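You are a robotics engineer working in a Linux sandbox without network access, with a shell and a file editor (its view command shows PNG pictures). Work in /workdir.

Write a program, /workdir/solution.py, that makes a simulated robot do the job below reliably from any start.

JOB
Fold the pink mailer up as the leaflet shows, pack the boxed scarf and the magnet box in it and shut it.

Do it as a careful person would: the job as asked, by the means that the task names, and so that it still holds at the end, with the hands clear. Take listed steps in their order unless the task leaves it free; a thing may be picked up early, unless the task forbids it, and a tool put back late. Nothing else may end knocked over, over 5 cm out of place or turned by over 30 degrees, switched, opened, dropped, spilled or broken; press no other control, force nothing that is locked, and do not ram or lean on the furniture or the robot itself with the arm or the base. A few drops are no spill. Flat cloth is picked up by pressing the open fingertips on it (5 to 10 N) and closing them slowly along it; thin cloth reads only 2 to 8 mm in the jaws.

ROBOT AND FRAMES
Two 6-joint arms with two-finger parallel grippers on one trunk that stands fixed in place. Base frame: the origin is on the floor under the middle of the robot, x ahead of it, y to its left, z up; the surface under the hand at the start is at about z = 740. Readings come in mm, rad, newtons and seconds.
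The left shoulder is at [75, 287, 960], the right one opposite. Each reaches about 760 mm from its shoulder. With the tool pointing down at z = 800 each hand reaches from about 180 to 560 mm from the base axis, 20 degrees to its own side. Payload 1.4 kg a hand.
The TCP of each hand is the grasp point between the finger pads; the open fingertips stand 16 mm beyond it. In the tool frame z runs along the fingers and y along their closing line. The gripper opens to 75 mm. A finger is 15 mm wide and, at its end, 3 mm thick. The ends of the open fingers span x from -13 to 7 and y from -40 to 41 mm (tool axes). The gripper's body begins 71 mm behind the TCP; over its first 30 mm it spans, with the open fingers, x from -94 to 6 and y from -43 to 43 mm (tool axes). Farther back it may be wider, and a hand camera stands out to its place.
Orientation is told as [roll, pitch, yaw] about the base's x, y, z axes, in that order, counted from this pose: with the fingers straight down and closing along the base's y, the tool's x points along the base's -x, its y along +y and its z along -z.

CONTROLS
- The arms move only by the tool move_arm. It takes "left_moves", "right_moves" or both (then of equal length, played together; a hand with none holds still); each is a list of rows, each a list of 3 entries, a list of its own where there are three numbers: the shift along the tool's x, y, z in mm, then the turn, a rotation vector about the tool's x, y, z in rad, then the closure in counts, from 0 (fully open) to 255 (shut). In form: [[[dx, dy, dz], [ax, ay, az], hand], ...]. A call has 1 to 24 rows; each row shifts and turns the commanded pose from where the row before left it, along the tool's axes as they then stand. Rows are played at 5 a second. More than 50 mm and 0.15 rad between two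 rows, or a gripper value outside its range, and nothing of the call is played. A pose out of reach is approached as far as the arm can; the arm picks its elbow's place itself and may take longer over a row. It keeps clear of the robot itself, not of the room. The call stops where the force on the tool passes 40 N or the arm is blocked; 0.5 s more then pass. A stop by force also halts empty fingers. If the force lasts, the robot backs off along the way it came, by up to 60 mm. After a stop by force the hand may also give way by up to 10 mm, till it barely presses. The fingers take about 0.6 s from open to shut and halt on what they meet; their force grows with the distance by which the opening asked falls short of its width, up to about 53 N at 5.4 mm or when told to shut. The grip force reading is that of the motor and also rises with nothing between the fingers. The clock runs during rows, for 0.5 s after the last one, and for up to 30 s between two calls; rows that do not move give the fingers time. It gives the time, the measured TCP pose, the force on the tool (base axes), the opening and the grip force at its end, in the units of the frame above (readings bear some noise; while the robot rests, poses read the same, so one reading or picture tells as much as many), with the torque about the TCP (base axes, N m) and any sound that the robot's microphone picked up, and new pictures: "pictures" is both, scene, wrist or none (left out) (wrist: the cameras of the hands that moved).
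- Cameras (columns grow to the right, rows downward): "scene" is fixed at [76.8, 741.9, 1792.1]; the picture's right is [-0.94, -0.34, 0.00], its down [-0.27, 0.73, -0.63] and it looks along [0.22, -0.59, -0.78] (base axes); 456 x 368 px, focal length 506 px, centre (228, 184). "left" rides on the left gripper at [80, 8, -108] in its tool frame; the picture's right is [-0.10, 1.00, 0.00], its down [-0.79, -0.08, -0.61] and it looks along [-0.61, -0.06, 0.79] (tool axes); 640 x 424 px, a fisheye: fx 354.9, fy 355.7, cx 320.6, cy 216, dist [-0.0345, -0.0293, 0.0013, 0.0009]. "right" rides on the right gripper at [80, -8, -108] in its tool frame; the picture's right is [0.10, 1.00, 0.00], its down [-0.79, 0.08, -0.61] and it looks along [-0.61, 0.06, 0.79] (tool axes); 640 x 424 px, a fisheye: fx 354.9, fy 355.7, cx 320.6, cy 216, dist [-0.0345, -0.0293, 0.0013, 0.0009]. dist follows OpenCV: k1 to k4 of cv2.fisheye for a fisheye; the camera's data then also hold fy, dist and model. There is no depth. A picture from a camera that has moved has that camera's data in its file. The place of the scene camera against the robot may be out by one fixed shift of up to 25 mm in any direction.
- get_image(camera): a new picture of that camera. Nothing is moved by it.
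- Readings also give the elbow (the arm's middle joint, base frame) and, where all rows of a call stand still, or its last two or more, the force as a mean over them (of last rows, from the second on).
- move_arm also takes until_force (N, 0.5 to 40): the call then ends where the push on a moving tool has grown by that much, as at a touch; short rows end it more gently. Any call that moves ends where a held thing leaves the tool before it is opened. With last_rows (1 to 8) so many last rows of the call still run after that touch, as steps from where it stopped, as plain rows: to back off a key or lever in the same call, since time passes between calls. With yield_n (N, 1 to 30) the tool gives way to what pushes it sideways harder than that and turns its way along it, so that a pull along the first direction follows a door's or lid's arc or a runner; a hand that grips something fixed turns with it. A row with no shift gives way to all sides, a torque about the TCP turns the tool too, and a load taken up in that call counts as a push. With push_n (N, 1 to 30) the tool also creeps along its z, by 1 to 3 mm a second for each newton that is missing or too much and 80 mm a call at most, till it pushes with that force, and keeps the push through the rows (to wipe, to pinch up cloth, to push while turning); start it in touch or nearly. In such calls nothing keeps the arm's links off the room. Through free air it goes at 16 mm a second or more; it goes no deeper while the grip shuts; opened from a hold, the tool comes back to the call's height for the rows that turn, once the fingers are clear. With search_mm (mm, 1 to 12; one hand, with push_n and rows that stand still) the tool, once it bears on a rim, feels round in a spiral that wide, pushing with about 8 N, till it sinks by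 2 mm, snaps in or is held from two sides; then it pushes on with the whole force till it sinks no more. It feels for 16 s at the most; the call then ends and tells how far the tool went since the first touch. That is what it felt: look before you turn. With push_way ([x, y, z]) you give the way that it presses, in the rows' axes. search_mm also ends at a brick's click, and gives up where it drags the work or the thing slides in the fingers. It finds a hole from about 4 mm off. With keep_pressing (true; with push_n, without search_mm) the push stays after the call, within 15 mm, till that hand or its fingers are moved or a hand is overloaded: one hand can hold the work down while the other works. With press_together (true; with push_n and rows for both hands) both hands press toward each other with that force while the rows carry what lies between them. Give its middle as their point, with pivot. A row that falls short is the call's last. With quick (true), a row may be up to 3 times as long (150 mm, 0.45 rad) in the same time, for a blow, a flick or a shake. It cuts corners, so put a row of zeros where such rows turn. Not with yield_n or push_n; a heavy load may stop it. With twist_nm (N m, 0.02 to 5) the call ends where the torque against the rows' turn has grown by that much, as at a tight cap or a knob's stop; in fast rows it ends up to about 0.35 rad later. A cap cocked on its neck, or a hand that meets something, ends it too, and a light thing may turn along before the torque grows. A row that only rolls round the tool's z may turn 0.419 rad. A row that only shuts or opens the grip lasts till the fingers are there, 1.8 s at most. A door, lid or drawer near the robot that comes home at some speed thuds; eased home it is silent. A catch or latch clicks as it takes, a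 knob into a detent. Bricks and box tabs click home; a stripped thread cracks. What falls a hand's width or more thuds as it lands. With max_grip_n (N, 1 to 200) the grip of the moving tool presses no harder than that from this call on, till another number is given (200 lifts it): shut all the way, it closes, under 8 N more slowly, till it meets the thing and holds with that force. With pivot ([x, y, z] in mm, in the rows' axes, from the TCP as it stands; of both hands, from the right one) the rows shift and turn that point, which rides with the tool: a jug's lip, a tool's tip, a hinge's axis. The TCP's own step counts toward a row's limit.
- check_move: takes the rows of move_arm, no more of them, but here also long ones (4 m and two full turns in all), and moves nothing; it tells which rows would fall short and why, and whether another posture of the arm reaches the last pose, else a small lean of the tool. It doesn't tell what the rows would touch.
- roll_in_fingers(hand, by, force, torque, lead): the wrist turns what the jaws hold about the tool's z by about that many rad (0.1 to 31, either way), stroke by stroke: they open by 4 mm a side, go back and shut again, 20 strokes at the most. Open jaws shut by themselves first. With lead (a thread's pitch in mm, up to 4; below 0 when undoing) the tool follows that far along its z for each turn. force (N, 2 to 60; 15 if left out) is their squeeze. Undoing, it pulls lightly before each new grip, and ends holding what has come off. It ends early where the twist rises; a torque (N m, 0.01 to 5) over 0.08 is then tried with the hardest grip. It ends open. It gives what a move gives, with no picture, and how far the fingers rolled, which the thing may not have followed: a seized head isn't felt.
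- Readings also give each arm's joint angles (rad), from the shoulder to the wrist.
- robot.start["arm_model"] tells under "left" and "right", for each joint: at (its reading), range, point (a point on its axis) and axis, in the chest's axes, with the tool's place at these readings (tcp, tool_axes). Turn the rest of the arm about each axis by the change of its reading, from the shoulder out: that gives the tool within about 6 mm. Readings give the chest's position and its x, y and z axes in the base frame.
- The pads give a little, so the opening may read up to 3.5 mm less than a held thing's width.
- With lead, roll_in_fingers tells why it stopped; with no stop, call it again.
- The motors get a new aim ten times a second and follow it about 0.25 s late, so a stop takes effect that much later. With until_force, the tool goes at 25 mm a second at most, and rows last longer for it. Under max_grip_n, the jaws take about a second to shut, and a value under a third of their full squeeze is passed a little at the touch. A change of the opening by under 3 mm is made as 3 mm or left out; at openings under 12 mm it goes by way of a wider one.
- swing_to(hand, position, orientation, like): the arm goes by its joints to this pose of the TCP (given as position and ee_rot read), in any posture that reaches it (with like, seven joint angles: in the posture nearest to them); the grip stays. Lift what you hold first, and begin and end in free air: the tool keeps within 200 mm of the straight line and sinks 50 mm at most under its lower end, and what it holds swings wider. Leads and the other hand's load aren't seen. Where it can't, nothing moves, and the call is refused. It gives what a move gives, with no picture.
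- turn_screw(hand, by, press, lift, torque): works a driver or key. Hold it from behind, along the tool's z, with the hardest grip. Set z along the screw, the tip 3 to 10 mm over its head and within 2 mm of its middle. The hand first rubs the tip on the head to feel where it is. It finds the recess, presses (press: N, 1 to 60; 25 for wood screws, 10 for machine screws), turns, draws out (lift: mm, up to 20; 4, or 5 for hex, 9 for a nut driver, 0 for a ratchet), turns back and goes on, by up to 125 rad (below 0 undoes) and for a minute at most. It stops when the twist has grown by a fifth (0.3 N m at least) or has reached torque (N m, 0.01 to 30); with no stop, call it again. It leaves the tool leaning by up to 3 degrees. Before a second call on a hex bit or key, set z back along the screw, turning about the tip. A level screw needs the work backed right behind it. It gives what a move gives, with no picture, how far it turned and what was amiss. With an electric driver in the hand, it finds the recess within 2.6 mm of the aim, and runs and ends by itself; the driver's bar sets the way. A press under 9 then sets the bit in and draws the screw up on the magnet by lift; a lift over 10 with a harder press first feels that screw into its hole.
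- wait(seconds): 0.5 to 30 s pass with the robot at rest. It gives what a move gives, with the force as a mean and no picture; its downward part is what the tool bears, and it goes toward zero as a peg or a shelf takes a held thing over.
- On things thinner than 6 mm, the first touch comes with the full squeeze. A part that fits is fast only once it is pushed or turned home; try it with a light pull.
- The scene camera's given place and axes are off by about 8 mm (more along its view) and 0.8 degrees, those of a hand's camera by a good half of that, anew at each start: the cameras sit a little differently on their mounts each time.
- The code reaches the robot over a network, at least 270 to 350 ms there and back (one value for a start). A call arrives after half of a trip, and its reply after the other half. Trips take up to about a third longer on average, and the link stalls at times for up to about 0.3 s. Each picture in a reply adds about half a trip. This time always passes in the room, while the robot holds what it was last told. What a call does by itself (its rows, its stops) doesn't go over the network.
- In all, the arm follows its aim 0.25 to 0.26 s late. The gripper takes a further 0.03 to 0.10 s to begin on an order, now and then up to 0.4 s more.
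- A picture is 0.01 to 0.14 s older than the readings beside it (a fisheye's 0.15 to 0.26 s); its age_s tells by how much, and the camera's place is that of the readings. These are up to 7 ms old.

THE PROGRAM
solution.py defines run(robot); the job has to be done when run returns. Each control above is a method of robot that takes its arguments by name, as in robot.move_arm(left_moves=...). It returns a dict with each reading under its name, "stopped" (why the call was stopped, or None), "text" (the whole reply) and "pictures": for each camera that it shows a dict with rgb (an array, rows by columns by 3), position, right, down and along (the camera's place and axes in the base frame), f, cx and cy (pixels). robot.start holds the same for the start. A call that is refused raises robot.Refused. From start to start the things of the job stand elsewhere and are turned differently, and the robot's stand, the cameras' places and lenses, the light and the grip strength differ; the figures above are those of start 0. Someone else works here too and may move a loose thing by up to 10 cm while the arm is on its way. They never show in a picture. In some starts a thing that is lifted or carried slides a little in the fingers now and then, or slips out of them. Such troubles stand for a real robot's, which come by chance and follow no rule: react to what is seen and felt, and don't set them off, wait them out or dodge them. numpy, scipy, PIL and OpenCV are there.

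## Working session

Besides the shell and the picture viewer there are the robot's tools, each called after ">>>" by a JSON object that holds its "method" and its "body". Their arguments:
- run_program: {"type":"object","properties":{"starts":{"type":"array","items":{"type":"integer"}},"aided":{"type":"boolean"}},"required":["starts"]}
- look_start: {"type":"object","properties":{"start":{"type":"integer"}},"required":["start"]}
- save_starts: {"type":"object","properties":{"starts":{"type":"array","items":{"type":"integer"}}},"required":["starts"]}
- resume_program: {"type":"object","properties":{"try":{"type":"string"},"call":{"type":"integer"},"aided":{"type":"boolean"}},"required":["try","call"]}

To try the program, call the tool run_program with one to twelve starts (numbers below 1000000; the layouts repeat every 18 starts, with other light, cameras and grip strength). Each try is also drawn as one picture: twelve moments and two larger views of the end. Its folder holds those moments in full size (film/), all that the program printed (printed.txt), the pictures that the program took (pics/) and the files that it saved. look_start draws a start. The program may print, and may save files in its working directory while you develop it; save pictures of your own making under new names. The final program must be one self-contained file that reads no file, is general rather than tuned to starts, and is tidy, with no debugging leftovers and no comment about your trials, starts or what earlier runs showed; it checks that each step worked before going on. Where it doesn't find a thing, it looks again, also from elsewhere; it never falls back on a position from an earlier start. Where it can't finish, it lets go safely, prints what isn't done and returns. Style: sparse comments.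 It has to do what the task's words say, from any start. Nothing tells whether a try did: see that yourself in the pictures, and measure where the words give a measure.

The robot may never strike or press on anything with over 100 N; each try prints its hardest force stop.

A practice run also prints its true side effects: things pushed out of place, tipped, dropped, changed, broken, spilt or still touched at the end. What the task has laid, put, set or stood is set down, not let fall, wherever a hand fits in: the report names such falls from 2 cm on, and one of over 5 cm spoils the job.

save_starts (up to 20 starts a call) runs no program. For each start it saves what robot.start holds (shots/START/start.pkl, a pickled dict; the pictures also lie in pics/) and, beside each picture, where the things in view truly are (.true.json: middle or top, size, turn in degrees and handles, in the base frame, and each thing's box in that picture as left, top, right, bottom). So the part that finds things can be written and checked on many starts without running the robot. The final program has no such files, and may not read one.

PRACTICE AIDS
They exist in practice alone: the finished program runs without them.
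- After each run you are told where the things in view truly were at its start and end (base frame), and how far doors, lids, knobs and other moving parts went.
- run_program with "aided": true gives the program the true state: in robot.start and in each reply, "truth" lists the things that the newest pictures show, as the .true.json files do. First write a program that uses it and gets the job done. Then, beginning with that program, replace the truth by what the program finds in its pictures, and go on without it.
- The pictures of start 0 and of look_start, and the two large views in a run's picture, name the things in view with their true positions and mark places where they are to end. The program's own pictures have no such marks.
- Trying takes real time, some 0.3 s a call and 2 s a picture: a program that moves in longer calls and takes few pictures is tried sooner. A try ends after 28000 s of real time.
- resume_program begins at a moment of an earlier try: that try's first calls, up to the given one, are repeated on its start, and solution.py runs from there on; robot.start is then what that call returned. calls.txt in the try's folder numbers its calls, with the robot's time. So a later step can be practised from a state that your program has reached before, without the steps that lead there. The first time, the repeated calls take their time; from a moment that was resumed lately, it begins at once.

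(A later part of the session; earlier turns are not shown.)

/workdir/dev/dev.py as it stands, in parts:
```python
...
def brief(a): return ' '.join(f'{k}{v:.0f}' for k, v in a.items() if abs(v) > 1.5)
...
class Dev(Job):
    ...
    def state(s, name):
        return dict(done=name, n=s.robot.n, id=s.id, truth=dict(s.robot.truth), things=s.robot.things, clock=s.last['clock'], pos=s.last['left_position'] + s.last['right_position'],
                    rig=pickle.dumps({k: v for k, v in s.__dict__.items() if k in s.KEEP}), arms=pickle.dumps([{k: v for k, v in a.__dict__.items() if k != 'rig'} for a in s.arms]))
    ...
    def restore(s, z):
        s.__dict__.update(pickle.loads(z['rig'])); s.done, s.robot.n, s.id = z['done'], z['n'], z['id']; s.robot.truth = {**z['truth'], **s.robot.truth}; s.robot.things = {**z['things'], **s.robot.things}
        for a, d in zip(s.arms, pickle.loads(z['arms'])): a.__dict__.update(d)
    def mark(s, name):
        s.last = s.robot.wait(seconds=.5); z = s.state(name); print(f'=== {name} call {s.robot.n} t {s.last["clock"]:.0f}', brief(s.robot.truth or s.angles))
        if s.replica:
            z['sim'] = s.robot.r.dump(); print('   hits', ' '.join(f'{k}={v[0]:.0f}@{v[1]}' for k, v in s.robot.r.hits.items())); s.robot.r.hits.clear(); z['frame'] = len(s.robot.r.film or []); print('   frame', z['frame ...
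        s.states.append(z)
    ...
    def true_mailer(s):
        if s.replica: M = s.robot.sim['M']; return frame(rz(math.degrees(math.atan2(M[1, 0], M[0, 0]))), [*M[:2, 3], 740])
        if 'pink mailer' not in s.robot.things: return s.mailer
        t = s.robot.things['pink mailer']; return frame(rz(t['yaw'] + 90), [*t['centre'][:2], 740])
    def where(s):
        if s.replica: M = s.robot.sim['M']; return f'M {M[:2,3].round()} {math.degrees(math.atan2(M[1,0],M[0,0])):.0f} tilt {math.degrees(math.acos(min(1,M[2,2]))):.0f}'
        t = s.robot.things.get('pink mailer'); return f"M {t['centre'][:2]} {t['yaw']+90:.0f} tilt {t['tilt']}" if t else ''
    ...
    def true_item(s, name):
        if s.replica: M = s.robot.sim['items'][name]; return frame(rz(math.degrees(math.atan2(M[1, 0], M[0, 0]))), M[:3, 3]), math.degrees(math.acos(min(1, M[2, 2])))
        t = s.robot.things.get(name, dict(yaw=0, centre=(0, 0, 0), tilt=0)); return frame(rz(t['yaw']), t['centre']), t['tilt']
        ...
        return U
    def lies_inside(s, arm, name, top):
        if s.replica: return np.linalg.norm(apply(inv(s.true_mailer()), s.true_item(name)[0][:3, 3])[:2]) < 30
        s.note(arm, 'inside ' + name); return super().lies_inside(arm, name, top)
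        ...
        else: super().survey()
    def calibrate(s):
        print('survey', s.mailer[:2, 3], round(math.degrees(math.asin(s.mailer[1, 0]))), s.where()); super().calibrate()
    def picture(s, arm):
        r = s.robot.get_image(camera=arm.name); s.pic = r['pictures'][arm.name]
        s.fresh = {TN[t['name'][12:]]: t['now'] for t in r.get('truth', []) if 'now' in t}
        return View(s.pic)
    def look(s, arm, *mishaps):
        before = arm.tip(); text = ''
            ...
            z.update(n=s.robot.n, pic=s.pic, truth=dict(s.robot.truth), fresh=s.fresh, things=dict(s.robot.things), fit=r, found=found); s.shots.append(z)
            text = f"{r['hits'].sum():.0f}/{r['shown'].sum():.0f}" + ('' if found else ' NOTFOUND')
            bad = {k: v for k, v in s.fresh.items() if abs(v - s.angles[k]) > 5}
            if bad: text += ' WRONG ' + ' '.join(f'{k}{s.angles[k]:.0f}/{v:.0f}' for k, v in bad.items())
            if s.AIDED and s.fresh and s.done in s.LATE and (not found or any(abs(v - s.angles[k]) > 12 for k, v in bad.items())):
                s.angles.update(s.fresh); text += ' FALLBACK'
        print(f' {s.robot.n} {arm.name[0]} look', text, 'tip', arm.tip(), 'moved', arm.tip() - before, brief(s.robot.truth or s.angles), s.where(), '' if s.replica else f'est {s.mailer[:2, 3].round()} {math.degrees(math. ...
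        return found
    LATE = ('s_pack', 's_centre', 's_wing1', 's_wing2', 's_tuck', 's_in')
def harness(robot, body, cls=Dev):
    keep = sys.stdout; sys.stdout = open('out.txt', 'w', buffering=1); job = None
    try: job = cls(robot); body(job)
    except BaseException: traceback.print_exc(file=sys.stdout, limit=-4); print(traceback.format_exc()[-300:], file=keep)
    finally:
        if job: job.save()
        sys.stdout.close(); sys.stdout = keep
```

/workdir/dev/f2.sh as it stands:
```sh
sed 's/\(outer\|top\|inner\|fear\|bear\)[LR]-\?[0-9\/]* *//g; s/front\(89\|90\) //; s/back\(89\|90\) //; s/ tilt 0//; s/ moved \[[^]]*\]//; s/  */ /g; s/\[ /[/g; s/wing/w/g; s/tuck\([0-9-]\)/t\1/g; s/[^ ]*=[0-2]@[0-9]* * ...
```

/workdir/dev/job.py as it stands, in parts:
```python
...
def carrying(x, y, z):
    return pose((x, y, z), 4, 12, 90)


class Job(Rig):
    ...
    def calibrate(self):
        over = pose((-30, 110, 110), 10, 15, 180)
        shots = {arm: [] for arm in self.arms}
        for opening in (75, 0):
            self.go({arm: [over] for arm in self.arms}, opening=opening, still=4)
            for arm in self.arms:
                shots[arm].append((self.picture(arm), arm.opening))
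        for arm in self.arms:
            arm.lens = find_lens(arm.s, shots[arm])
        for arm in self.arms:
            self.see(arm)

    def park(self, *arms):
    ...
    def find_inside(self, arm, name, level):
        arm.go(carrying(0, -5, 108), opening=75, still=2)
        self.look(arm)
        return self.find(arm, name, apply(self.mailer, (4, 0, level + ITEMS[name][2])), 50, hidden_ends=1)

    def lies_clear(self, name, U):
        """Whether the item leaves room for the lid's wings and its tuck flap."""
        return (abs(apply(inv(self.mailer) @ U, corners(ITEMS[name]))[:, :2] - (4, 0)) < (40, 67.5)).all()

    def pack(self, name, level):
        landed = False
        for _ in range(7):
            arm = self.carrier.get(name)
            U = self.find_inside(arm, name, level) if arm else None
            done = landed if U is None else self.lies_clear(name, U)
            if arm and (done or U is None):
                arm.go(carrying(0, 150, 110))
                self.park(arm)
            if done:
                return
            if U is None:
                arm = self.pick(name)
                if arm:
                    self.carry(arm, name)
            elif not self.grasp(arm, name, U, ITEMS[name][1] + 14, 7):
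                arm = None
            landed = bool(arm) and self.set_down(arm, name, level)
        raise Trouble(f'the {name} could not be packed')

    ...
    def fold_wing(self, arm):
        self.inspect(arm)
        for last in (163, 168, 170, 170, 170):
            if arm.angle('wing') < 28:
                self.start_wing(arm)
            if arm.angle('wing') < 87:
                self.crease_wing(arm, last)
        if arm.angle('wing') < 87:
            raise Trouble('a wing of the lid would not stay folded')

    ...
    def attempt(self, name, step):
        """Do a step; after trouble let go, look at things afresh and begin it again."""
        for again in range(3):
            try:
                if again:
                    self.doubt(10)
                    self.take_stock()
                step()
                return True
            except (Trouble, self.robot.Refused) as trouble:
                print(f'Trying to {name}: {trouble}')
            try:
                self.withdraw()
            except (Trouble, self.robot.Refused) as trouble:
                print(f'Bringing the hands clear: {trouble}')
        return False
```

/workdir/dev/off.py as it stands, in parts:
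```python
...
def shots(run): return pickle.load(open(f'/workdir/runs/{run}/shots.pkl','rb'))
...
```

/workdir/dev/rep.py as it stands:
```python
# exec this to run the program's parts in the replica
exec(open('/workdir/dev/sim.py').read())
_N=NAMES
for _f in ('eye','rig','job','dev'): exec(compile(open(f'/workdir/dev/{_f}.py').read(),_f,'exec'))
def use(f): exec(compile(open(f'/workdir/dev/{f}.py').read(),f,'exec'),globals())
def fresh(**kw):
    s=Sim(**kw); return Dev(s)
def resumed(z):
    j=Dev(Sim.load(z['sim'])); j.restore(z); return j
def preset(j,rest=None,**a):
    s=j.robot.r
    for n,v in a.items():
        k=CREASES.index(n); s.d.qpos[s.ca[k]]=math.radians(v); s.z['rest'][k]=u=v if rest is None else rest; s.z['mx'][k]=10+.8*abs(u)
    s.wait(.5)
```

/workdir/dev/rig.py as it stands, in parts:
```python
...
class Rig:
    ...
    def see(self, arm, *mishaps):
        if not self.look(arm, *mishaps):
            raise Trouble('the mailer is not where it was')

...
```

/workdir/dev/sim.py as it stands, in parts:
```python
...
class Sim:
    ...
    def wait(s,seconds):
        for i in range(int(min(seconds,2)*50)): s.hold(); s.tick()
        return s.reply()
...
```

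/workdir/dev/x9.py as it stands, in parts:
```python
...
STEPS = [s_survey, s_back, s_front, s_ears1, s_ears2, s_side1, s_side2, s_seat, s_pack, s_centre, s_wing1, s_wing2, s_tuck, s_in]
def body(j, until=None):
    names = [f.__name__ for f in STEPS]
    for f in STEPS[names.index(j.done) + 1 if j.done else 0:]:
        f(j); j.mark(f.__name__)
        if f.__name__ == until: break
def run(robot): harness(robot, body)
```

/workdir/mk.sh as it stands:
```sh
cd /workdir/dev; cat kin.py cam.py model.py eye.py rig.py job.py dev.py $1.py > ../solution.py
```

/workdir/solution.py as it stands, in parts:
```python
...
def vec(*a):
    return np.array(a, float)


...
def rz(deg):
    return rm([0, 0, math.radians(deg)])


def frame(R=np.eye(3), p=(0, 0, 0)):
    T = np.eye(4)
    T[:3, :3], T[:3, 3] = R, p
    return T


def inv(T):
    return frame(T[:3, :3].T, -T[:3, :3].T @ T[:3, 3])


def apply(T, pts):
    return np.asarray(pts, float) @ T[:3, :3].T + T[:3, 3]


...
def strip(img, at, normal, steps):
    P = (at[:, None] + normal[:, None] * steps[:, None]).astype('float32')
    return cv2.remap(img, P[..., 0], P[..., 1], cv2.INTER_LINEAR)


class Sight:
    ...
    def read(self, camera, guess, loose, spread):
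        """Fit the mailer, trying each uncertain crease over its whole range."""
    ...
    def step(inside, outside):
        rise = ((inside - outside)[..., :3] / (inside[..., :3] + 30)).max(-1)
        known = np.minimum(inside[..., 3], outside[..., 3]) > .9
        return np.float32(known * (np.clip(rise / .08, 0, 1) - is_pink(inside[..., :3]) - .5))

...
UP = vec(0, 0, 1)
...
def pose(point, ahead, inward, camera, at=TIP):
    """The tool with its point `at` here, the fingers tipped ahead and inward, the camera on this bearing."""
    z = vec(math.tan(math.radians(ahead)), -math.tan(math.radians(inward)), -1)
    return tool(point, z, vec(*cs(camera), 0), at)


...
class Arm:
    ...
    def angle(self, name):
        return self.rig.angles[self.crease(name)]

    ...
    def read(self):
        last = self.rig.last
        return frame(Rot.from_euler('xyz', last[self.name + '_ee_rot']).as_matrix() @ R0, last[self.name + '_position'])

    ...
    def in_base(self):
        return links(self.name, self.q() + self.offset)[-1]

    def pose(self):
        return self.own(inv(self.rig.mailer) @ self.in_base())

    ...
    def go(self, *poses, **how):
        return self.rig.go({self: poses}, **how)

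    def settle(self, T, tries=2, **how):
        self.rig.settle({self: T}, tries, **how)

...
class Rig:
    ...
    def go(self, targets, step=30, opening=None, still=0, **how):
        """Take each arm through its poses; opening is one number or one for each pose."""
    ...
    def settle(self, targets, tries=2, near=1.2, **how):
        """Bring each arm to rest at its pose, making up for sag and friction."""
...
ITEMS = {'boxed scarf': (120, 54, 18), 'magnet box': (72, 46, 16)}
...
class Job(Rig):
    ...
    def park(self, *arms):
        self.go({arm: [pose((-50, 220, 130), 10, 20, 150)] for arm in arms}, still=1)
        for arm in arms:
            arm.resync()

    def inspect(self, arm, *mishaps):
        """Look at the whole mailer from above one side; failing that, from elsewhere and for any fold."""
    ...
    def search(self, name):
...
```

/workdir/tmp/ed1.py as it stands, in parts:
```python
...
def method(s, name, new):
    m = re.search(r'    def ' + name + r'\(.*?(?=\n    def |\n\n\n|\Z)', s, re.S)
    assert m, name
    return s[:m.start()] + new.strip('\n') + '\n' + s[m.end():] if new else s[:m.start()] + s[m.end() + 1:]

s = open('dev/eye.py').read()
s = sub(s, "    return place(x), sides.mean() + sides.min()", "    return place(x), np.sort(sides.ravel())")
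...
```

```bash
cd /workdir && cat > tmp/edlib.py <<'E'
import re
def sub(s, old, new):
    assert s.count(old) == 1, (s.count(old), old)
    return s.replace(old, new)
def method(s, name, new):
    m = re.search(r'    def ' + name + r'\(.*?(?=\n    def |\n\n\n|\Z)', s, re.S)
    assert m, name
    return s[:m.start()] + new.strip('\n') + '\n' + s[m.end():] if new else s[:m.start()] + s[m.end() + 1:]
def rd(f): return open(f'/workdir/dev/{f}.py').read()
def wr(f, s): open(f'/workdir/dev/{f}.py', 'w').write(s)
E
cat > tmp/ed2.py <<'E'
exec(open('/workdir/tmp/edlib.py').read())
s = rd('job')
s = sub(s, "            if arm.angle('wing') < 87:\n                self.crease_wing", "            if 28 <= arm.angle('wing') < 87:\n                self.crease_wing")
s = sub(s, """            self.see(arm)
            arm.settle(carrying(4, 0, 84), 1)""", """            if not self.look(arm):
                self.inspect(arm.other)
                self.park(arm.other)
            arm.settle(carrying(4, 0, 84), 1)""")
s = sub(s, "        return self.find(arm, name, apply(self.mailer, (4, 0, level + ITEMS[name][2])), 50, hidden_ends=1)",
 "        length, _, height = ITEMS[name]\n        return self.find(arm, name, apply(self.mailer, (4, 0, level + height)), 50, hidden_ends=int(length > 100))")
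s = sub(s, "def lies_clear(self, name, U):", "def lies_clear(self, name, U, slack):")
s = sub(s, "< (40, 67.5)).all()", "< vec(39, 66.5) + slack).all()")
s = sub(s, "        for _ in range(7):\n            arm = self.carrier", "        for tries in range(7):\n            arm = self.carrier")
s = sub(s, "self.lies_clear(name, U)\n", "self.lies_clear(name, U, tries)\n")
s = s.replace("except (Trouble, self.robot.Refused) as trouble:", "except mishaps as trouble:")
s = sub(s, "        for again in range(3):\n            try:", "        mishaps = (Trouble, self.robot.Refused, ValueError, cv2.error)\n        for again in range(3):\n            try:")
wr('job', s)

s = rd('dev')
s = sub(s, "return dict(done=name, n=s.robot.n,", "return dict(done=name, lead=s.arms.index(s.lead), n=s.robot.n,")
s = sub(s, "        for a, d in zip(s.arms, pickle.loads(z['arms'])): a.__dict__.update(d)\n", """        for a, d in zip(s.arms, pickle.loads(z['arms'])): a.__dict__.update(d)
        s.lead = s.arms[z['lead'] if 'lead' in z else s.first]
        s.done = dict(s_survey='survey', s_back='back_wall', s_front='front_wall', s_ears1='first_ears', s_seat='second_side', s_pack='pack_magnets', s_tuck='fold_flaps').get(s.done, s.done)
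""")
s = method(s, 'find', '''
    def find(s, arm, name, around, reach, hidden_ends=0):
        if s.replica:
            s.last = s.robot.wait(seconds=.5); sim = s.robot.sim; V = arm.in_base() @ inv(sim['hand'][arm.name]) @ sim['items'][name]
            U = frame(rz(math.degrees(math.atan2(V[1, 0], V[0, 0]))), V[:3, 3] + UP * ITEMS[name][2] / 2)
            if np.linalg.norm(U[:2, 3] - around[:2]) > reach: U = None
        else:
            U = super().find(arm, name, around, reach, hidden_ends); camera = arm.in_base() @ arm.lens
            s.shots.append(dict(n=s.robot.n, arm=arm.name, pic=s.pic, base=camera, lens=arm.lens, opening=arm.opening, item=name, around=around, reach=reach, U=U, q=0, things=dict(s.robot.things), truth=dict(s.robot.truth), camera=inv(s.mailer) @ camera))
        T, tilt = s.true_item(name); yaw = lambda U: round(math.degrees(math.atan2(U[1, 0], U[0, 0])) % 180)
        print(f' {s.robot.n} {arm.name[0]} find {name}', *(('NONE',) if U is None else (apply(inv(s.mailer), U[:3, 3]), yaw(inv(s.mailer) @ U))), 'true', apply(inv(s.true_mailer()), T[:3, 3]), yaw(inv(s.true_mailer()) @ T), 'tilt', round(tilt))
        return U
''')
s = method(s, 'lies_inside', '''
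    def withdraw(s):
        print('=== WITHDRAW', s.robot.n, brief(s.robot.truth), s.where()); super().withdraw()
    def attempt(s, name, step):
        def logged():
            try: step()
            except Exception as e: print('=== RAISED', repr(e), [f.name for f in traceback.extract_tb(e.__traceback__)][1:]); raise
        return super().attempt(name, logged)
''')
s = method(s, 'survey', '''
    def locate(s):
        if s.replica: s.mailer = s.true_mailer()
        else: super().locate()
        print('locate', s.mailer[:2, 3], round(math.degrees(math.asin(s.mailer[1, 0]))), s.where())
''')
s = method(s, 'calibrate', '''
    def calibrate(s):
        if s.replica:
            s.go({a: [pose((-30, 110, 110), 10, 15, 180)] for a in s.arms}, still=1)
            for a in s.arms: s.look(a)
        else: super().calibrate()
''')
s = sub(s, "    LATE = ('s_pack', 's_centre', 's_wing1', 's_wing2', 's_tuck', 's_in')\n", "    LATE = ()\n")
wr('dev', s)
wr('x9', '''
def body(j, until=None):
    steps = j.steps(); names = [f.__name__ for f in steps.values()]
    for name, f in list(steps.items())[names.index(j.done) + 1 if j.done else 0:]:
        if not j.attempt(name, f): print('=== GAVE UP', name); break
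        if j.replica and f.__name__ == 'front_wall': preset(j, 83, front=88); preset(j, 83, back=74); preset(j, lid=0)
        j.mark(f.__name__)
        if f.__name__ == until: break
def run(robot): harness(robot, body)
''')
E
cp dev/x9.py tmp/x9_old.py; cp dev/dev.py tmp/dev_old.py; python tmp/ed2.py && sh mk.sh x9 && python -m py_compile solution.py && (python -m pyflakes solution.py 2>/dev/null | head); time (SAVE=1 SHOW='===|hits|!|Trying|Bringing' W=400 timeout 570 python dev/var.py x9 s_front second_side ac "MU=(.5,.45)" | sh dev/f2.sh)
```

```text
## MU=(.5,.45)
a === first_ears call 134 t 220 front80 back79 wL-29 
a hits r_f0:floor=25@98 l_f0:=4@76 l_f0:=4@166
a ! 197 heard: click,click
a === first_side call 214 t 357 front85 back86 wL-29 
a hits l_f0:floor=26@279 r_f0:=4@302 r_f0:=4@387 r_f0:front=6@436 r_f0:table=11@531 r_f0:=10@543 GAP fing-1_2-fing1_1=38@611 GAP fing-1_2-fing1_2=31@614 r_f0:=10@627 GAP fing-1_2-rail=18@619 r_f2:=4@621 GAP w2-rail=37@641 r_f0:=25@667
a ! 244 heard: click,click
a === second_side call 269 t 437 lid-18 wL-29 
a hits r_f0:=35@840 r_f0:=29@821 l_f0:table=10@752 l_f0:=9@756 l_f1:=3@840 l_f0:=13@840 GAP w2-w2=33@831 l_f0:=23@880 r_f1:=3@908 l_f0:lid=3@905
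c === first_ears call 138 t 225 front79 back79 wL-30 
c hits r_f0:floor=25@174 l_f0:=3@77 l_f0:=3@168
c ! 203 heard: click,click
c === first_side call 221 t 366 front86 back86 wL-29 
c hits l_f0:floor=26@348 r_f0:=3@306 r_f0:=4@394 r_f0:front=6@444 r_f0:table=10@546 r_f0:=16@635 GAP fing-1_2-fing1_1=39@619 GAP fing-1_2-fing1_2=31@621 GAP fing-1_2-rail=17@626 r_f0:=18@635 GAP w2-rail=34@650 r_f0:=25@678
c ! 251 heard: click,click
c === second_side call 276 t 446 lid-19 wL-29 
c hits r_f0:=35@851 r_f0:=29@832 l_f0:table=13@763 l_f0:=9@767 l_f1:=4@852 l_f0:=14@852 GAP w2-w2=34@843 r_f1:=5@881 l_f0:=24@892 
real	0m50.701s
user	1m26.682s
sys	0m0.179s
```

```bash
cd /workdir && time (SAVE=1 SHOW='===|hits|!|Trying|Bringing|find|down' W=400 timeout 570 python dev/var.py x9 second_side shut ac "MU=(.5,.45)" | sh dev/f2.sh)
```

```text
## MU=(.5,.45)
a 289 l find boxed scarf [46.4 259. 18.2] 64 true [47.8 258.9 9. ] 64
a 291 l find boxed scarf [46.8 259.5 18. ] 64 true [47.8 258.9 9. ] 64
a 294 l find boxed scarf [47. 259.6 17.9] 64 true [47.8 258.9 9. ] 64
a 306 f151 l down tip [4.5 0.7 8.7] o 54.2 g 31 F [0.9,-0.9,8.6] lid-18 wL-29 M [395. -52.] 0
a 312 l find boxed scarf [5.5 0.8 20.3] 90 true [4.5 1.2 11.8] 90
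a === pack_scarf call 315 t 498 lid-18 wL-29 
a hits r_f0:=30@28 r_f0:=26@34 l_f0:boxed scarf=29@108 l_f0:floor=5@151
a 317 r find magnet box [9.4 -398.3 16.7] 102 true [11.1 -398. 8. ] 102
a 320 r find magnet box [9.5 -398.8 15.4] 102 true [11.1 -398. 8. ] 102
a 323 r find magnet box [9.5 -398.9 15.1] 102 true [11.1 -398. 8. ] 102
a 334 f268 r down tip [3.4 -1.1 26.7] o 46.2 g 31 F [1.2,2.0,9.9] lid-18 wL-29 M [395. -52.] 0
a 340 r find magnet box [4.1 0.5 36.4] 90 true [3.8 1.1 28.9] 90
a === pack_magnets call 343 t 535 lid-18 wL-29 
a hits r_f0:magnet box=31@226
a === fold_flaps call 421 t 666 lid-10 t53 wL95 wR93
a hits r_f0:=38@436 r_f0:=26@365 l_f0:wL=23@368 l_f0:lid=3@439 GAP w2-w2=11@486 l_f0:=48@612 l_f0:=30@563 r_f0:wR=8@549 r_f0:lid=6@611 r_f1:lid=5@615 r_f0:tuck=16@683 GAP w2-fing1_2=36@696 GAP w2-fing-1_2=37@690
a === shut call 467 t 732 lid93 t86 wL95 wR93
a hits l_f0:=27@784 GAP w2-fing1_2=34@781 r_f0:tuck=6@828 GAP w2-fing-1_2=23@796 l_f0:=28@829 GAP rail-fing-1_1=30@821 GAP rail-fing-1_2=8@861 r_f0:lid=13@881
c 295 l find boxed scarf [-20.6 309. 17.3] 107 true [-20.8 310.5 9. ] 108
c 297 l find boxed scarf [-19.2 309.3 18. ] 107 true [-20.8 310.5 9. ] 108
c 299 l find boxed scarf [-18.5 309.9 17.8] 107 true [-20.8 310.5 9. ] 108
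c 311 f135 l down tip [3.2 1.3 8.8] o 54.2 g 31 F [2.6,-3.9,6.8] lid-18 wL-29 M [396. -52.] 1
c 317 l find boxed scarf [4.2 1. 20.5] 90 true [3.2 1.4 11.9] 90
c === pack_scarf call 320 t 502 lid-18 wL-29 
c hits r_f0:=35@29 r_f0:=29@26 r_f0:front=3@36 l_f0:boxed scarf=30@92
c 322 r find magnet box [-38. -347. 15.6] 94 true [-39.5 -347.7 8. ] 93
c 325 r find magnet box [-37.8 -347.2 15.7] 94 true [-39.5 -347.7 8. ] 93
c 327 r find magnet box [-37.7 -347.4 15.6] 94 true [-39.5 -347.7 8. ] 93
c 339 f250 r down tip [3.1 -1.4 26.4] o 46.2 g 31 F [0.6,1.6,8.2] lid-18 wL-29 M [396. -52.] 1
c 345 r find magnet box [3.6 1.9 36.4] 90 true [3.3 2.5 28.9] 89
c === pack_magnets call 348 t 539 lid-18 wL-29 
c hits r_f0:magnet box=26@211
c === fold_flaps call 427 t 672 lid-8 t53 wL97 wR96
c hits r_f0:=34@347 r_f0:=27@477 l_f0:wL=14@348 l_f0:lid=3@424 GAP w2-w2=24@468 l_f0:=38@592 l_f0:=30@548 r_f0:wR=9@536 r_f0:lid=3@597 r_f0:tuck=18@667 GAP w2-fing1_2=35@676 GAP w2-fing-1_2=35@675
c === shut call 472 t 735 lid93 t85 wL97 wR96
c hits l_f0:=27@763 GAP w2-fing-1_2=21@780 GAP w2-fing1_2=37@764 l_f0:=27@763 r_f0:tuck=5@807 GAP rail-fing-1_1=31@799 GAP rail-fing-1_2=6@842 r_f0:lid=14@862
real	1m11.170s
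user	2m1.964s
sys	0m0.224s
```

>>> {"method": "run_program", "body": {"starts": [22,23,24,26,29,32,33,35,30,34,20,25], "aided": true}}

```text
start 22: the program ran to its end; ended at 1143 s after 601 calls; force stops 3, the hardest at 53 N; side effects: none; picture: runs/043_start22/film.png
truly, at the start (base frame, mm): pink mailer middle [331.0, -80.0, 741.0], turned -90.0 degrees; boxed scarf middle [388.0, 288.0, 749.0], turned -112.0 degrees; pink mailer inside top [335.0, -80.0, 743.0], turned -90.0 degrees; magnet box middle [391.0, -403.0, 748.0], turned -87.0 degrees; pink mailer right wall top middle [331.0, -233.0, 741.0], turned to 0.0 degrees (shut 90.0, open 0.0); pink mailer left front ear middle [248.0, 29.0, 741.0], turned to -0.0 degrees (shut 90.0, open 0.0); pink mailer right outer wall middle [331.0, -199.0, 741.0], turned to -0.0 degrees (shut 90.0, open 0.0); pink mailer right inner wall middle [331.0, -266.0, 741.0], turned to 0.0 degrees (shut 90.0, open 0.0); pink mailer left wall top middle [331.0, 73.0, 741.0], turned to 0.0 degrees (shut 90.0, open 0.0); pink mailer left outer wall middle [331.0, 39.0, 741.0], turned to -0.0 degrees (shut 90.0, open 0.0); pink mailer left inner wall middle [331.0, 106.0, 741.0], turned to 0.0 degrees (shut 90.0, open 0.0); pink mailer right front ear middle [248.0, -189.0, 741.0], turned to -0.0 degrees (shut 90.0, open 0.0); pink mailer right back ear middle [414.0, -189.0, 741.0], turned to 0.0 degrees (shut 90.0, open 0.0); pink mailer left back ear middle [414.0, 29.0, 741.0], turned to 0.0 degrees (shut 90.0, open 0.0); pink mailer front wall middle [247.0, -80.0, 741.0], turned to 0.0 degrees (shut 90.0, open 0.0); pink mailer back wall middle [416.0, -80.0, 741.0], turned to -0.0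 degrees (shut 90.0, open 0.0)
truly, at the end (base frame, mm): pink mailer middle [402.0, -7.0, 741.0], turned -92.0 degrees; boxed scarf middle [409.0, -6.0, 752.0], turned -92.0 degrees; magnet box middle [405.0, -11.0, 769.0], turned -92.0 degrees; pink mailer left wall top middle [405.0, 78.0, 803.0], turned to 85.6 degrees (shut 90.0, open 0.0); pink mailer right wall top middle [400.0, -93.0, 803.0], turned to 85.7 degrees (shut 90.0, open 0.0); pink mailer left outer wall middle [405.0, 81.0, 772.0], turned to 89.6 degrees (shut 90.0, open 0.0); pink mailer left inner wall middle [405.0, 74.0, 773.0], turned to 93.7 degrees (shut 90.0, open 0.0); pink mailer left lid wing middle [406.0, 67.0, 778.0], turned to 95.9 degrees (shut 90.0, open 0.0); pink mailer right outer wall middle [400.0, -96.0, 772.0], turned to 89.6 degrees (shut 90.0, open 0.0); pink mailer right inner wall middle [400.0, -89.0, 773.0], turned to 93.6 degrees (shut 90.0, open 0.0); pink mailer lid middle [403.0, -7.0, 800.0], turned to 91.5 degrees (shut 90.0, open 0.0); pink mailer front wall middle [348.0, -6.0, 772.0], turned to 89.4 degrees (shut 90.0, open 0.0); pink mailer tuck flap middle [351.0, -6.0, 771.0], turned to 88.1 degrees (shut 90.0, open 0.0); pink mailer back wall middle [456.0, -9.0, 772.0], turned to 91.0 degrees (shut 90.0, open 0.0); mailer leaflet middle [735.0, -140.0, 873.0], turned -97.0 degrees
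truly, parts that move: pink mailer right wall top turns from 90 (shut) to 0 (open) degrees: 0 at the start, 0 to 98.9 on the way, 85.7 at the end; pink mailer left front ear turns from 90 (shut) to 0 (open) degrees: -0 at the start, -36.1 to 158.3 on the way, 89.8 at the end; pink mailer right outer wall turns from 90 (shut) to 0 (open) degrees: -0 at the start, -0 to 90.4 on the way, 89.6 at the end; pink mailer right inner wall turns from 90 (shut) to 0 (open) degrees: 0 at the start, -0.8 to 108.1 on the way, 93.6 at the end; pink mailer left wall top turns from 90 (shut) to 0 (open) degrees: 0 at the start, 0 to 99 on the way, 85.6 at the end; pink mailer left outer wall turns from 90 (shut) to 0 (open) degrees: -0 at the start, -0.1 to 90.4 on the way, 89.6 at the end; pink mailer left inner wall turns from 90 (shut) to 0 (open) degrees: 0 at the start, -0.9 to 107.5 on the way, 93.7 at the end; pink mailer right front ear turns from 90 (shut) to 0 (open) degrees: -0 at the start, -42.2 to 162.8 on the way, 89.5 at the end

start 23: the program ran to its end; ended at 1244 s after 616 calls; force stops 1, the hardest at 40 N; side effects: none; picture: runs/043_start23/film.png
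truly, at the start (base frame, mm): pink mailer middle [431.0, -30.0, 741.0], turned -90.0 degrees; boxed scarf middle [502.0, 302.0, 749.0], turned -113.0 degrees; pink mailer inside top [435.0, -30.0, 743.0], turned -90.0 degrees; magnet box middle [461.0, -352.0, 748.0], turned -89.0 degrees; pink mailer right front ear middle [348.0, -139.0, 741.0], turned to -0.0 degrees (shut 90.0, open 0.0); pink mailer front wall middle [347.0, -30.0, 741.0], turned to 0.0 degrees (shut 90.0, open 0.0); pink mailer right outer wall middle [431.0, -149.0, 741.0], turned to -0.0 degrees (shut 90.0, open 0.0); pink mailer right wall top middle [431.0, -183.0, 741.0], turned to 0.0 degrees (shut 90.0, open 0.0); pink mailer right inner wall middle [431.0, -216.0, 741.0], turned to 0.0 degrees (shut 90.0, open 0.0); pink mailer right back ear middle [514.0, -138.0, 741.0], turned to 0.0 degrees (shut 90.0, open 0.0); pink mailer left front ear middle [348.0, 79.0, 741.0], turned to -0.0 degrees (shut 90.0, open 0.0); pink mailer back wall middle [516.0, -30.0, 741.0], turned to -0.0 degrees (shut 90.0, open 0.0); pink mailer left outer wall middle [431.0, 89.0, 741.0], turned to -0.0 degrees (shut 90.0, open 0.0); pink mailer left wall top middle [431.0, 123.0, 741.0], turned to 0.0 degrees (shut 90.0, open 0.0); pink mailer right lid wing middle [599.0, -129.0, 741.0], turned to 0.0 degrees (shut 90.0, open 0.0); pink mailer left back ear middle [514.0, 79.0, 741.0], turned to 0.0 degrees (shut 90.0, open 0.0)
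truly, at the end (base frame, mm): pink mailer middle [404.0, 2.0, 741.0], turned -90.0 degrees; boxed scarf middle [408.0, 5.0, 752.0], turned -92.0 degrees; pink mailer inside top [408.0, 2.0, 743.0], turned -90.0 degrees; magnet box middle [409.0, 2.0, 769.0], turned -91.0 degrees; pink mailer left wall top middle [405.0, 88.0, 802.0], turned to 91.9 degrees (shut 90.0, open 0.0); pink mailer right wall top middle [404.0, -83.0, 803.0], turned to 84.4 degrees (shut 90.0, open 0.0); pink mailer left outer wall middle [405.0, 91.0, 772.0], turned to 89.6 degrees (shut 90.0, open 0.0); pink mailer right outer wall middle [404.0, -86.0, 772.0], turned to 89.6 degrees (shut 90.0, open 0.0); pink mailer left inner wall middle [405.0, 84.0, 772.0], turned to 87.4 degrees (shut 90.0, open 0.0); pink mailer left lid wing middle [406.0, 78.0, 778.0], turned to 93.5 degrees (shut 90.0, open 0.0); pink mailer right inner wall middle [404.0, -79.0, 773.0], turned to 94.9 degrees (shut 90.0, open 0.0); pink mailer lid middle [405.0, 2.0, 800.0], turned to 91.4 degrees (shut 90.0, open 0.0); pink mailer front wall middle [350.0, 3.0, 772.0], turned to 89.3 degrees (shut 90.0, open 0.0); pink mailer tuck flap middle [353.0, 3.0, 771.0], turned to 88.1 degrees (shut 90.0, open 0.0); pink mailer back wall middle [458.0, 2.0, 772.0], turned to 91.0 degrees (shut 90.0, open 0.0)
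truly, parts that move: pink mailer right front ear turns from 90 (shut) to 0 (open) degrees: -0 at the start, -43 to 162.9 on the way, 89.5 at the end; pink mailer front wall turns from 90 (shut) to 0 (open) degrees: 0 at the start, 0 to 150.5 on the way, 89.3 at the end; pink mailer right outer wall turns from 90 (shut) to 0 (open) degrees: -0 at the start, -0 to 90.4 on the way, 89.6 at the end; pink mailer right wall top turns from 90 (shut) to 0 (open) degrees: 0 at the start, -0.1 to 98.9 on the way, 84.4 at the end; pink mailer right inner wall turns from 90 (shut) to 0 (open) degrees: 0 at the start, -1 to 111.4 on the way, 94.9 at the end; pink mailer right back ear turns from 90 (shut) to 0 (open) degrees: 0 at the start, -15.9 to 161 on the way, 89.5 at the end; pink mailer left front ear turns from 90 (shut) to 0 (open) degrees: -0 at the start, -33.4 to 165 on the way, 89.9 at the end; pink mailer back wall turns from 90 (shut) to 0 (open) degrees: -0 at the start, -0 to 149.2 on the way, 91 at the end

start 24: the program ran to its end; ended at 978 s after 493 calls; force stops 2, the hardest at 40 N; side effects: none; picture: runs/043_start24/film.png
truly, at the start (base frame, mm): pink mailer middle [381.0, 19.0, 741.0], turned -90.0 degrees; boxed scarf middle [438.0, 378.0, 749.0], turned -111.0 degrees; pink mailer inside top [385.0, 19.0, 743.0], turned -90.0 degrees; magnet box middle [432.0, -300.0, 748.0], turned -95.0 degrees; pink mailer right front ear middle [298.0, -89.0, 741.0], turned to -0.0 degrees (shut 90.0, open 0.0); pink mailer front wall middle [297.0, 20.0, 741.0], turned to 0.0 degrees (shut 90.0, open 0.0); pink mailer right outer wall middle [381.0, -100.0, 741.0], turned to -0.0 degrees (shut 90.0, open 0.0); pink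 mailer right wall top middle [380.0, -134.0, 741.0], turned to 0.0 degrees (shut 90.0, open 0.0); pink mailer right inner wall middle [380.0, -167.0, 741.0], turned to 0.0 degrees (shut 90.0, open 0.0); pink mailer right back ear middle [464.0, -90.0, 741.0], turned to 0.0 degrees (shut 90.0, open 0.0); pink mailer left front ear middle [299.0, 129.0, 741.0], turned to -0.0 degrees (shut 90.0, open 0.0); pink mailer back wall middle [466.0, 19.0, 741.0], turned to -0.0 degrees (shut 90.0, open 0.0); pink mailer left outer wall middle [382.0, 138.0, 741.0], turned to -0.0 degrees (shut 90.0, open 0.0); pink mailer left wall top middle [382.0, 172.0, 741.0], turned to 0.0 degrees (shut 90.0, open 0.0); pink mailer left back ear middle [465.0, 127.0, 741.0], turned to 0.0 degrees (shut 90.0, open 0.0); pink mailer right lid wing middle [549.0, -81.0, 741.0], turned to 0.0 degrees (shut 90.0, open 0.0)
truly, at the end (base frame, mm): pink mailer middle [399.0, 32.0, 741.0], turned -88.0 degrees; boxed scarf middle [402.0, 56.0, 781.0], turned -88.0 degrees; pink mailer inside top [403.0, 32.0, 743.0], turned -88.0 degrees; magnet box middle [432.0, -300.0, 748.0], turned -95.0 degrees; pink mailer right wall top middle [401.0, -53.0, 802.0], turned to 92.9 degrees (shut 90.0, open 0.0); pink mailer left wall top middle [397.0, 117.0, 803.0], turned to 87.6 degrees (shut 90.0, open 0.0); pink mailer right front ear middle [371.0, -54.0, 771.0], turned to 89.5 degrees (shut 90.0, open 0.0); pink mailer left lid wing middle [469.0, 133.0, 852.0], turned to 1.1 degrees (shut 90.0, open 0.0); pink mailer right outer wall middle [402.0, -56.0, 772.0], turned to 89.6 degrees (shut 90.0, open 0.0); pink mailer right lid wing middle [481.0, -64.0, 850.0], turned to -18.3 degrees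 (shut 90.0, open 0.0); pink mailer left outer wall middle [397.0, 121.0, 772.0], turned to 89.5 degrees (shut 90.0, open 0.0); pink mailer right inner wall middle [401.0, -49.0, 772.0], turned to 86.5 degrees (shut 90.0, open 0.0); pink mailer left inner wall middle [397.0, 113.0, 773.0], turned to 91.7 degrees (shut 90.0, open 0.0); pink mailer right back ear middle [432.0, -52.0, 771.0], turned to 89.5 degrees (shut 90.0, open 0.0); pink mailer front wall middle [345.0, 31.0, 772.0], turned to 89.6 degrees (shut 90.0, open 0.0); pink mailer lid middle [472.0, 34.0, 852.0], turned to -19.1 degrees (shut 90.0, open 0.0)
truly, parts that move: pink mailer right front ear turns from 90 (shut) to 0 (open) degrees: -0 at the start, -33.2 to 159.8 on the way, 89.5 at the end; pink mailer front wall turns from 90 (shut) to 0 (open) degrees: 0 at the start, 0 to 150.5 on the way, 89.6 at the end; pink mailer right outer wall turns from 90 (shut) to 0 (open) degrees: -0 at the start, -0.2 to 90.4 on the way, 89.6 at the end; pink mailer right wall top turns from 90 (shut) to 0 (open) degrees: 0 at the start, -0.1 to 99 on the way, 92.9 at the end; pink mailer right inner wall turns from 90 (shut) to 0 (open) degrees: 0 at the start, -0.6 to 106.3 on the way, 86.5 at the end; pink mailer right back ear turns from 90 (shut) to 0 (open) degrees: 0 at the start, -28.1 to 154 on the way, 89.5 at the end; pink mailer left front ear turns from 90 (shut) to 0 (open) degrees: -0 at the start, -43.1 to 157.3 on the way, 89.5 at the end; pink mailer back wall turns from 90 (shut) to 0 (open) degrees: -0 at the start, -0 to 148.6 on the way, 89.3 at the end

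start 26: the program ran to its end; ended at 1174 s after 591 calls; force stops 4, the hardest at 46 N; side effects: none; picture: runs/043_start26/film.png
truly, at the start (base frame, mm): pink mailer middle [331.0, -80.0, 741.0], turned -90.0 degrees; boxed scarf middle [367.0, 272.0, 749.0], turned -106.0 degrees; pink mailer inside top [335.0, -80.0, 743.0], turned -90.0 degrees; magnet box middle [371.0, -405.0, 748.0], turned -70.0 degrees; pink mailer left front ear middle [248.0, 29.0, 741.0], turned to -0.0 degrees (shut 90.0, open 0.0); pink mailer right front ear middle [248.0, -189.0, 741.0], turned to -0.0 degrees (shut 90.0, open 0.0); pink mailer right outer wall middle [331.0, -199.0, 741.0], turned to -0.0 degrees (shut 90.0, open 0.0); pink mailer left wall top middle [331.0, 73.0, 741.0], turned to 0.0 degrees (shut 90.0, open 0.0); pink mailer left outer wall middle [331.0, 39.0, 741.0], turned to -0.0 degrees (shut 90.0, open 0.0); pink mailer right wall top middle [331.0, -233.0, 741.0], turned to 0.0 degrees (shut 90.0, open 0.0); pink mailer left inner wall middle [331.0, 106.0, 741.0], turned to 0.0 degrees (shut 90.0, open 0.0); pink mailer front wall middle [247.0, -80.0, 741.0], turned to 0.0 degrees (shut 90.0, open 0.0); pink mailer right inner wall middle [331.0, -266.0, 741.0], turned to 0.0 degrees (shut 90.0, open 0.0); pink mailer right back ear middle [414.0, -189.0, 741.0], turned to 0.0 degrees (shut 90.0, open 0.0); pink mailer left back ear middle [414.0, 29.0, 741.0], turned to 0.0 degrees (shut 90.0, open 0.0); pink mailer back wall middle [416.0, -80.0, 741.0], turned to -0.0 degrees (shut 90.0, open 0.0)
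truly, at the end (base frame, mm): pink mailer middle [402.0, 0.0, 741.0], turned -90.0 degrees; boxed scarf middle [407.0, 5.0, 752.0], turned -89.0 degrees; pink mailer inside top [406.0, 0.0, 743.0], turned -90.0 degrees; magnet box middle [406.0, 2.0, 769.0], turned -90.0 degrees; pink mailer left wall top middle [402.0, 85.0, 802.0], turned to 92.9 degrees (shut 90.0, open 0.0); pink mailer right wall top middle [403.0, -86.0, 803.0], turned to 84.3 degrees (shut 90.0, open 0.0); pink mailer left outer wall middle [402.0, 88.0, 772.0], turned to 89.6 degrees (shut 90.0, open 0.0); pink mailer left inner wall middle [402.0, 81.0, 772.0], turned to 86.5 degrees (shut 90.0, open 0.0); pink mailer left lid wing middle [403.0, 74.0, 778.0], turned to 96.0 degrees (shut 90.0, open 0.0); pink mailer right outer wall middle [403.0, -89.0, 772.0], turned to 89.6 degrees (shut 90.0, open 0.0); pink mailer right inner wall middle [403.0, -82.0, 773.0], turned to 95.0 degrees (shut 90.0, open 0.0); pink mailer lid middle [403.0, 0.0, 800.0], turned to 91.5 degrees (shut 90.0, open 0.0); pink mailer front wall middle [348.0, -1.0, 772.0], turned to 89.4 degrees (shut 90.0, open 0.0); pink mailer tuck flap middle [351.0, -1.0, 771.0], turned to 88.1 degrees (shut 90.0, open 0.0); pink mailer back wall middle [456.0, 0.0, 772.0], turned to 91.0 degrees (shut 90.0, open 0.0); mailer leaflet middle [734.0, -186.0, 873.0], turned -104.0 degrees
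truly, parts that move: pink mailer left front ear turns from 90 (shut) to 0 (open) degrees: -0 at the start, -33.1 to 154 on the way, 89.5 at the end; pink mailer right front ear turns from 90 (shut) to 0 (open) degrees: -0 at the start, -42.9 to 167.3 on the way, 89.5 at the end; pink mailer right outer wall turns from 90 (shut) to 0 (open) degrees: -0 at the start, -0 to 90.4 on the way, 89.6 at the end; pink mailer left wall top turns from 90 (shut) to 0 (open) degrees: 0 at the start, 0 to 99 on the way, 92.9 at the end; pink mailer left outer wall turns from 90 (shut) to 0 (open) degrees: -0 at the start, -0.6 to 90.5 on the way, 89.6 at the end; pink mailer right wall top turns from 90 (shut) to 0 (open) degrees: 0 at the start, 0 to 99 on the way, 84.3 at the end; pink mailer left inner wall turns from 90 (shut) to 0 (open) degrees: 0 at the start, -0.8 to 104.6 on the way, 86.5 at the end; pink mailer front wall turns from 90 (shut) to 0 (open) degrees: 0 at the start, 0 to 150.5 on the way, 89.4 at the end

start 29: the program ran to its end; ended at 1386 s after 708 calls; force stops 2, the hardest at 40 N; side effects: none; picture: runs/043_start29/film.png
truly, at the start (base frame, mm): pink mailer middle [381.0, -80.0, 741.0], turned -90.0 degrees; boxed scarf middle [449.0, 257.0, 749.0], turned -114.0 degrees; pink mailer inside top [385.0, -80.0, 743.0], turned -90.0 degrees; magnet box middle [415.0, -402.0, 748.0], turned -79.0 degrees; pink mailer right front ear middle [298.0, -189.0, 741.0], turned to -0.0 degrees (shut 90.0, open 0.0); pink mailer left front ear middle [298.0, 29.0, 741.0], turned to -0.0 degrees (shut 90.0, open 0.0); pink mailer right wall top middle [381.0, -233.0, 741.0], turned to 0.0 degrees (shut 90.0, open 0.0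); pink mailer right inner wall middle [381.0, -266.0, 741.0], turned to 0.0 degrees (shut 90.0, open 0.0); pink mailer right outer wall middle [381.0, -199.0, 741.0], turned to -0.0 degrees (shut 90.0, open 0.0); pink mailer left wall top middle [381.0, 73.0, 741.0], turned to 0.0 degrees (shut 90.0, open 0.0); pink mailer left outer wall middle [381.0, 39.0, 741.0], turned to -0.0 degrees (shut 90.0, open 0.0); pink mailer left inner wall middle [381.0, 106.0, 741.0], turned to 0.0 degrees (shut 90.0, open 0.0); pink mailer front wall middle [297.0, -80.0, 741.0], turned to 0.0 degrees (shut 90.0, open 0.0); pink mailer right back ear middle [464.0, -189.0, 741.0], turned to 0.0 degrees (shut 90.0, open 0.0); pink mailer left back ear middle [464.0, 29.0, 741.0], turned to 0.0 degrees (shut 90.0, open 0.0); pink mailer back wall middle [466.0, -80.0, 741.0], turned to -0.0 degrees (shut 90.0, open 0.0)
truly, at the end (base frame, mm): boxed scarf middle [443.0, 8.0, 752.0], turned -74.0 degrees; magnet box middle [441.0, 7.0, 769.0], turned -74.0 degrees; pink mailer left wall top middle [416.0, 87.0, 802.0], turned to 92.3 degrees (shut 90.0, open 0.0); pink mailer left outer wall middle [415.0, 91.0, 772.0], turned to 89.6 degrees (shut 90.0, open 0.0); pink mailer right wall top middle [465.0, -76.0, 803.0], turned to 89.5 degrees (shut 90.0, open 0.0); pink mailer left inner wall middle [417.0, 84.0, 772.0], turned to 87.0 degrees (shut 90.0, open 0.0); pink mailer left lid wing middle [421.0, 76.0, 778.0], turned to 101.2 degrees (shut 90.0, open 0.0); pink mailer right outer wall middle [466.0, -79.0, 772.0], turned to 89.5 degrees (shut 90.0, open 0.0); pink mailer right inner wall middle [464.0, -72.0, 773.0], turned to 89.9 degrees (shut 90.0, open 0.0); pink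 mailer lid middle [441.0, 6.0, 800.0], turned to 91.4 degrees (shut 90.0, open 0.0); pink mailer front wall middle [388.0, -10.0, 772.0], turned to 89.3 degrees (shut 90.0, open 0.0); pink mailer tuck flap middle [391.0, -9.0, 771.0], turned to 88.1 degrees (shut 90.0, open 0.0); pink mailer back wall middle [492.0, 21.0, 772.0], turned to 91.0 degrees (shut 90.0, open 0.0); mailer leaflet middle [788.0, -14.0, 873.0], turned -91.0 degrees
truly, parts that move: pink mailer right front ear turns from 90 (shut) to 0 (open) degrees: -0 at the start, -40.3 to 154.9 on the way, 89.5 at the end; pink mailer left front ear turns from 90 (shut) to 0 (open) degrees: -0 at the start, -30.5 to 157.5 on the way, 89.5 at the end; pink mailer right wall top turns from 90 (shut) to 0 (open) degrees: 0 at the start, -1.2 to 98.6 on the way, 89.5 at the end; pink mailer right inner wall turns from 90 (shut) to 0 (open) degrees: 0 at the start, -1.6 to 105.9 on the way, 89.9 at the end; pink mailer right outer wall turns from 90 (shut) to 0 (open) degrees: -0 at the start, -0 to 90.4 on the way, 89.5 at the end; pink mailer left wall top turns from 90 (shut) to 0 (open) degrees: 0 at the start, -0.1 to 98.6 on the way, 92.3 at the end; pink mailer left outer wall turns from 90 (shut) to 0 (open) degrees: -0 at the start, -1.4 to 90.5 on the way, 89.6 at the end; pink mailer left inner wall turns from 90 (shut) to 0 (open) degrees: 0 at the start, -1.1 to 107.8 on the way, 87 at the end

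start 32: the program ran to its end; ended at 116 s after 69 calls; force stops 0; side effects: none; picture: runs/043_start32/film.png
truly, at the start (base frame, mm): pink mailer middle [481.0, -30.0, 741.0], turned -90.0 degrees; boxed scarf middle [527.0, 293.0, 749.0], turned -91.0 degrees; pink mailer inside top [485.0, -30.0, 743.0], turned -90.0 degrees; magnet box middle [529.0, -356.0, 748.0], turned -80.0 degrees; pink mailer right inner wall middle [481.0, -216.0, 741.0], turned to 0.0 degrees (shut 90.0, open 0.0)
truly, at the end (base frame, mm): pink mailer middle [381.0, -27.0, 742.0], turned -93.0 degrees; boxed scarf middle [527.0, 293.0, 749.0], turned -91.0 degrees; pink mailer inside top [385.0, -27.0, 743.0], turned -93.0 degrees; magnet box middle [529.0, -356.0, 748.0], turned -80.0 degrees; pink mailer right inner wall middle [372.0, -213.0, 742.0], turned to 0.0 degrees (shut 90.0, open 0.0); pink mailer left inner wall middle [390.0, 159.0, 741.0], turned to 0.1 degrees (shut 90.0, open 0.0); pink mailer left wall top middle [389.0, 126.0, 742.0], turned to -0.1 degrees (shut 90.0, open 0.0); pink mailer right wall top middle [374.0, -179.0, 742.0], turned to -0.0 degrees (shut 90.0, open 0.0); pink mailer left front ear middle [303.0, 86.0, 742.0], turned to 0.0 degrees (shut 90.0, open 0.0); pink mailer left outer wall middle [387.0, 92.0, 742.0], turned to 0.0 degrees (shut 90.0, open 0.0); pink mailer right front ear middle [293.0, -131.0, 742.0], turned to 0.0 degrees (shut 90.0, open 0.0); pink mailer right outer wall middle [375.0, -146.0, 742.0], turned to 0.0 degrees (shut 90.0, open 0.0); pink mailer left back ear middle [469.0, 78.0, 742.0], turned to 0.0 degrees (shut 90.0, open 0.0); pink mailer right back ear middle [459.0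, -139.0, 742.0], turned to 0.0 degrees (shut 90.0, open 0.0); pink mailer front wall middle [297.0, -23.0, 741.0], turned to -0.0 degrees (shut 90.0, open 0.0); pink mailer back wall middle [466.0, -31.0, 741.0], turned to -0.0 degrees (shut 90.0, open 0.0)
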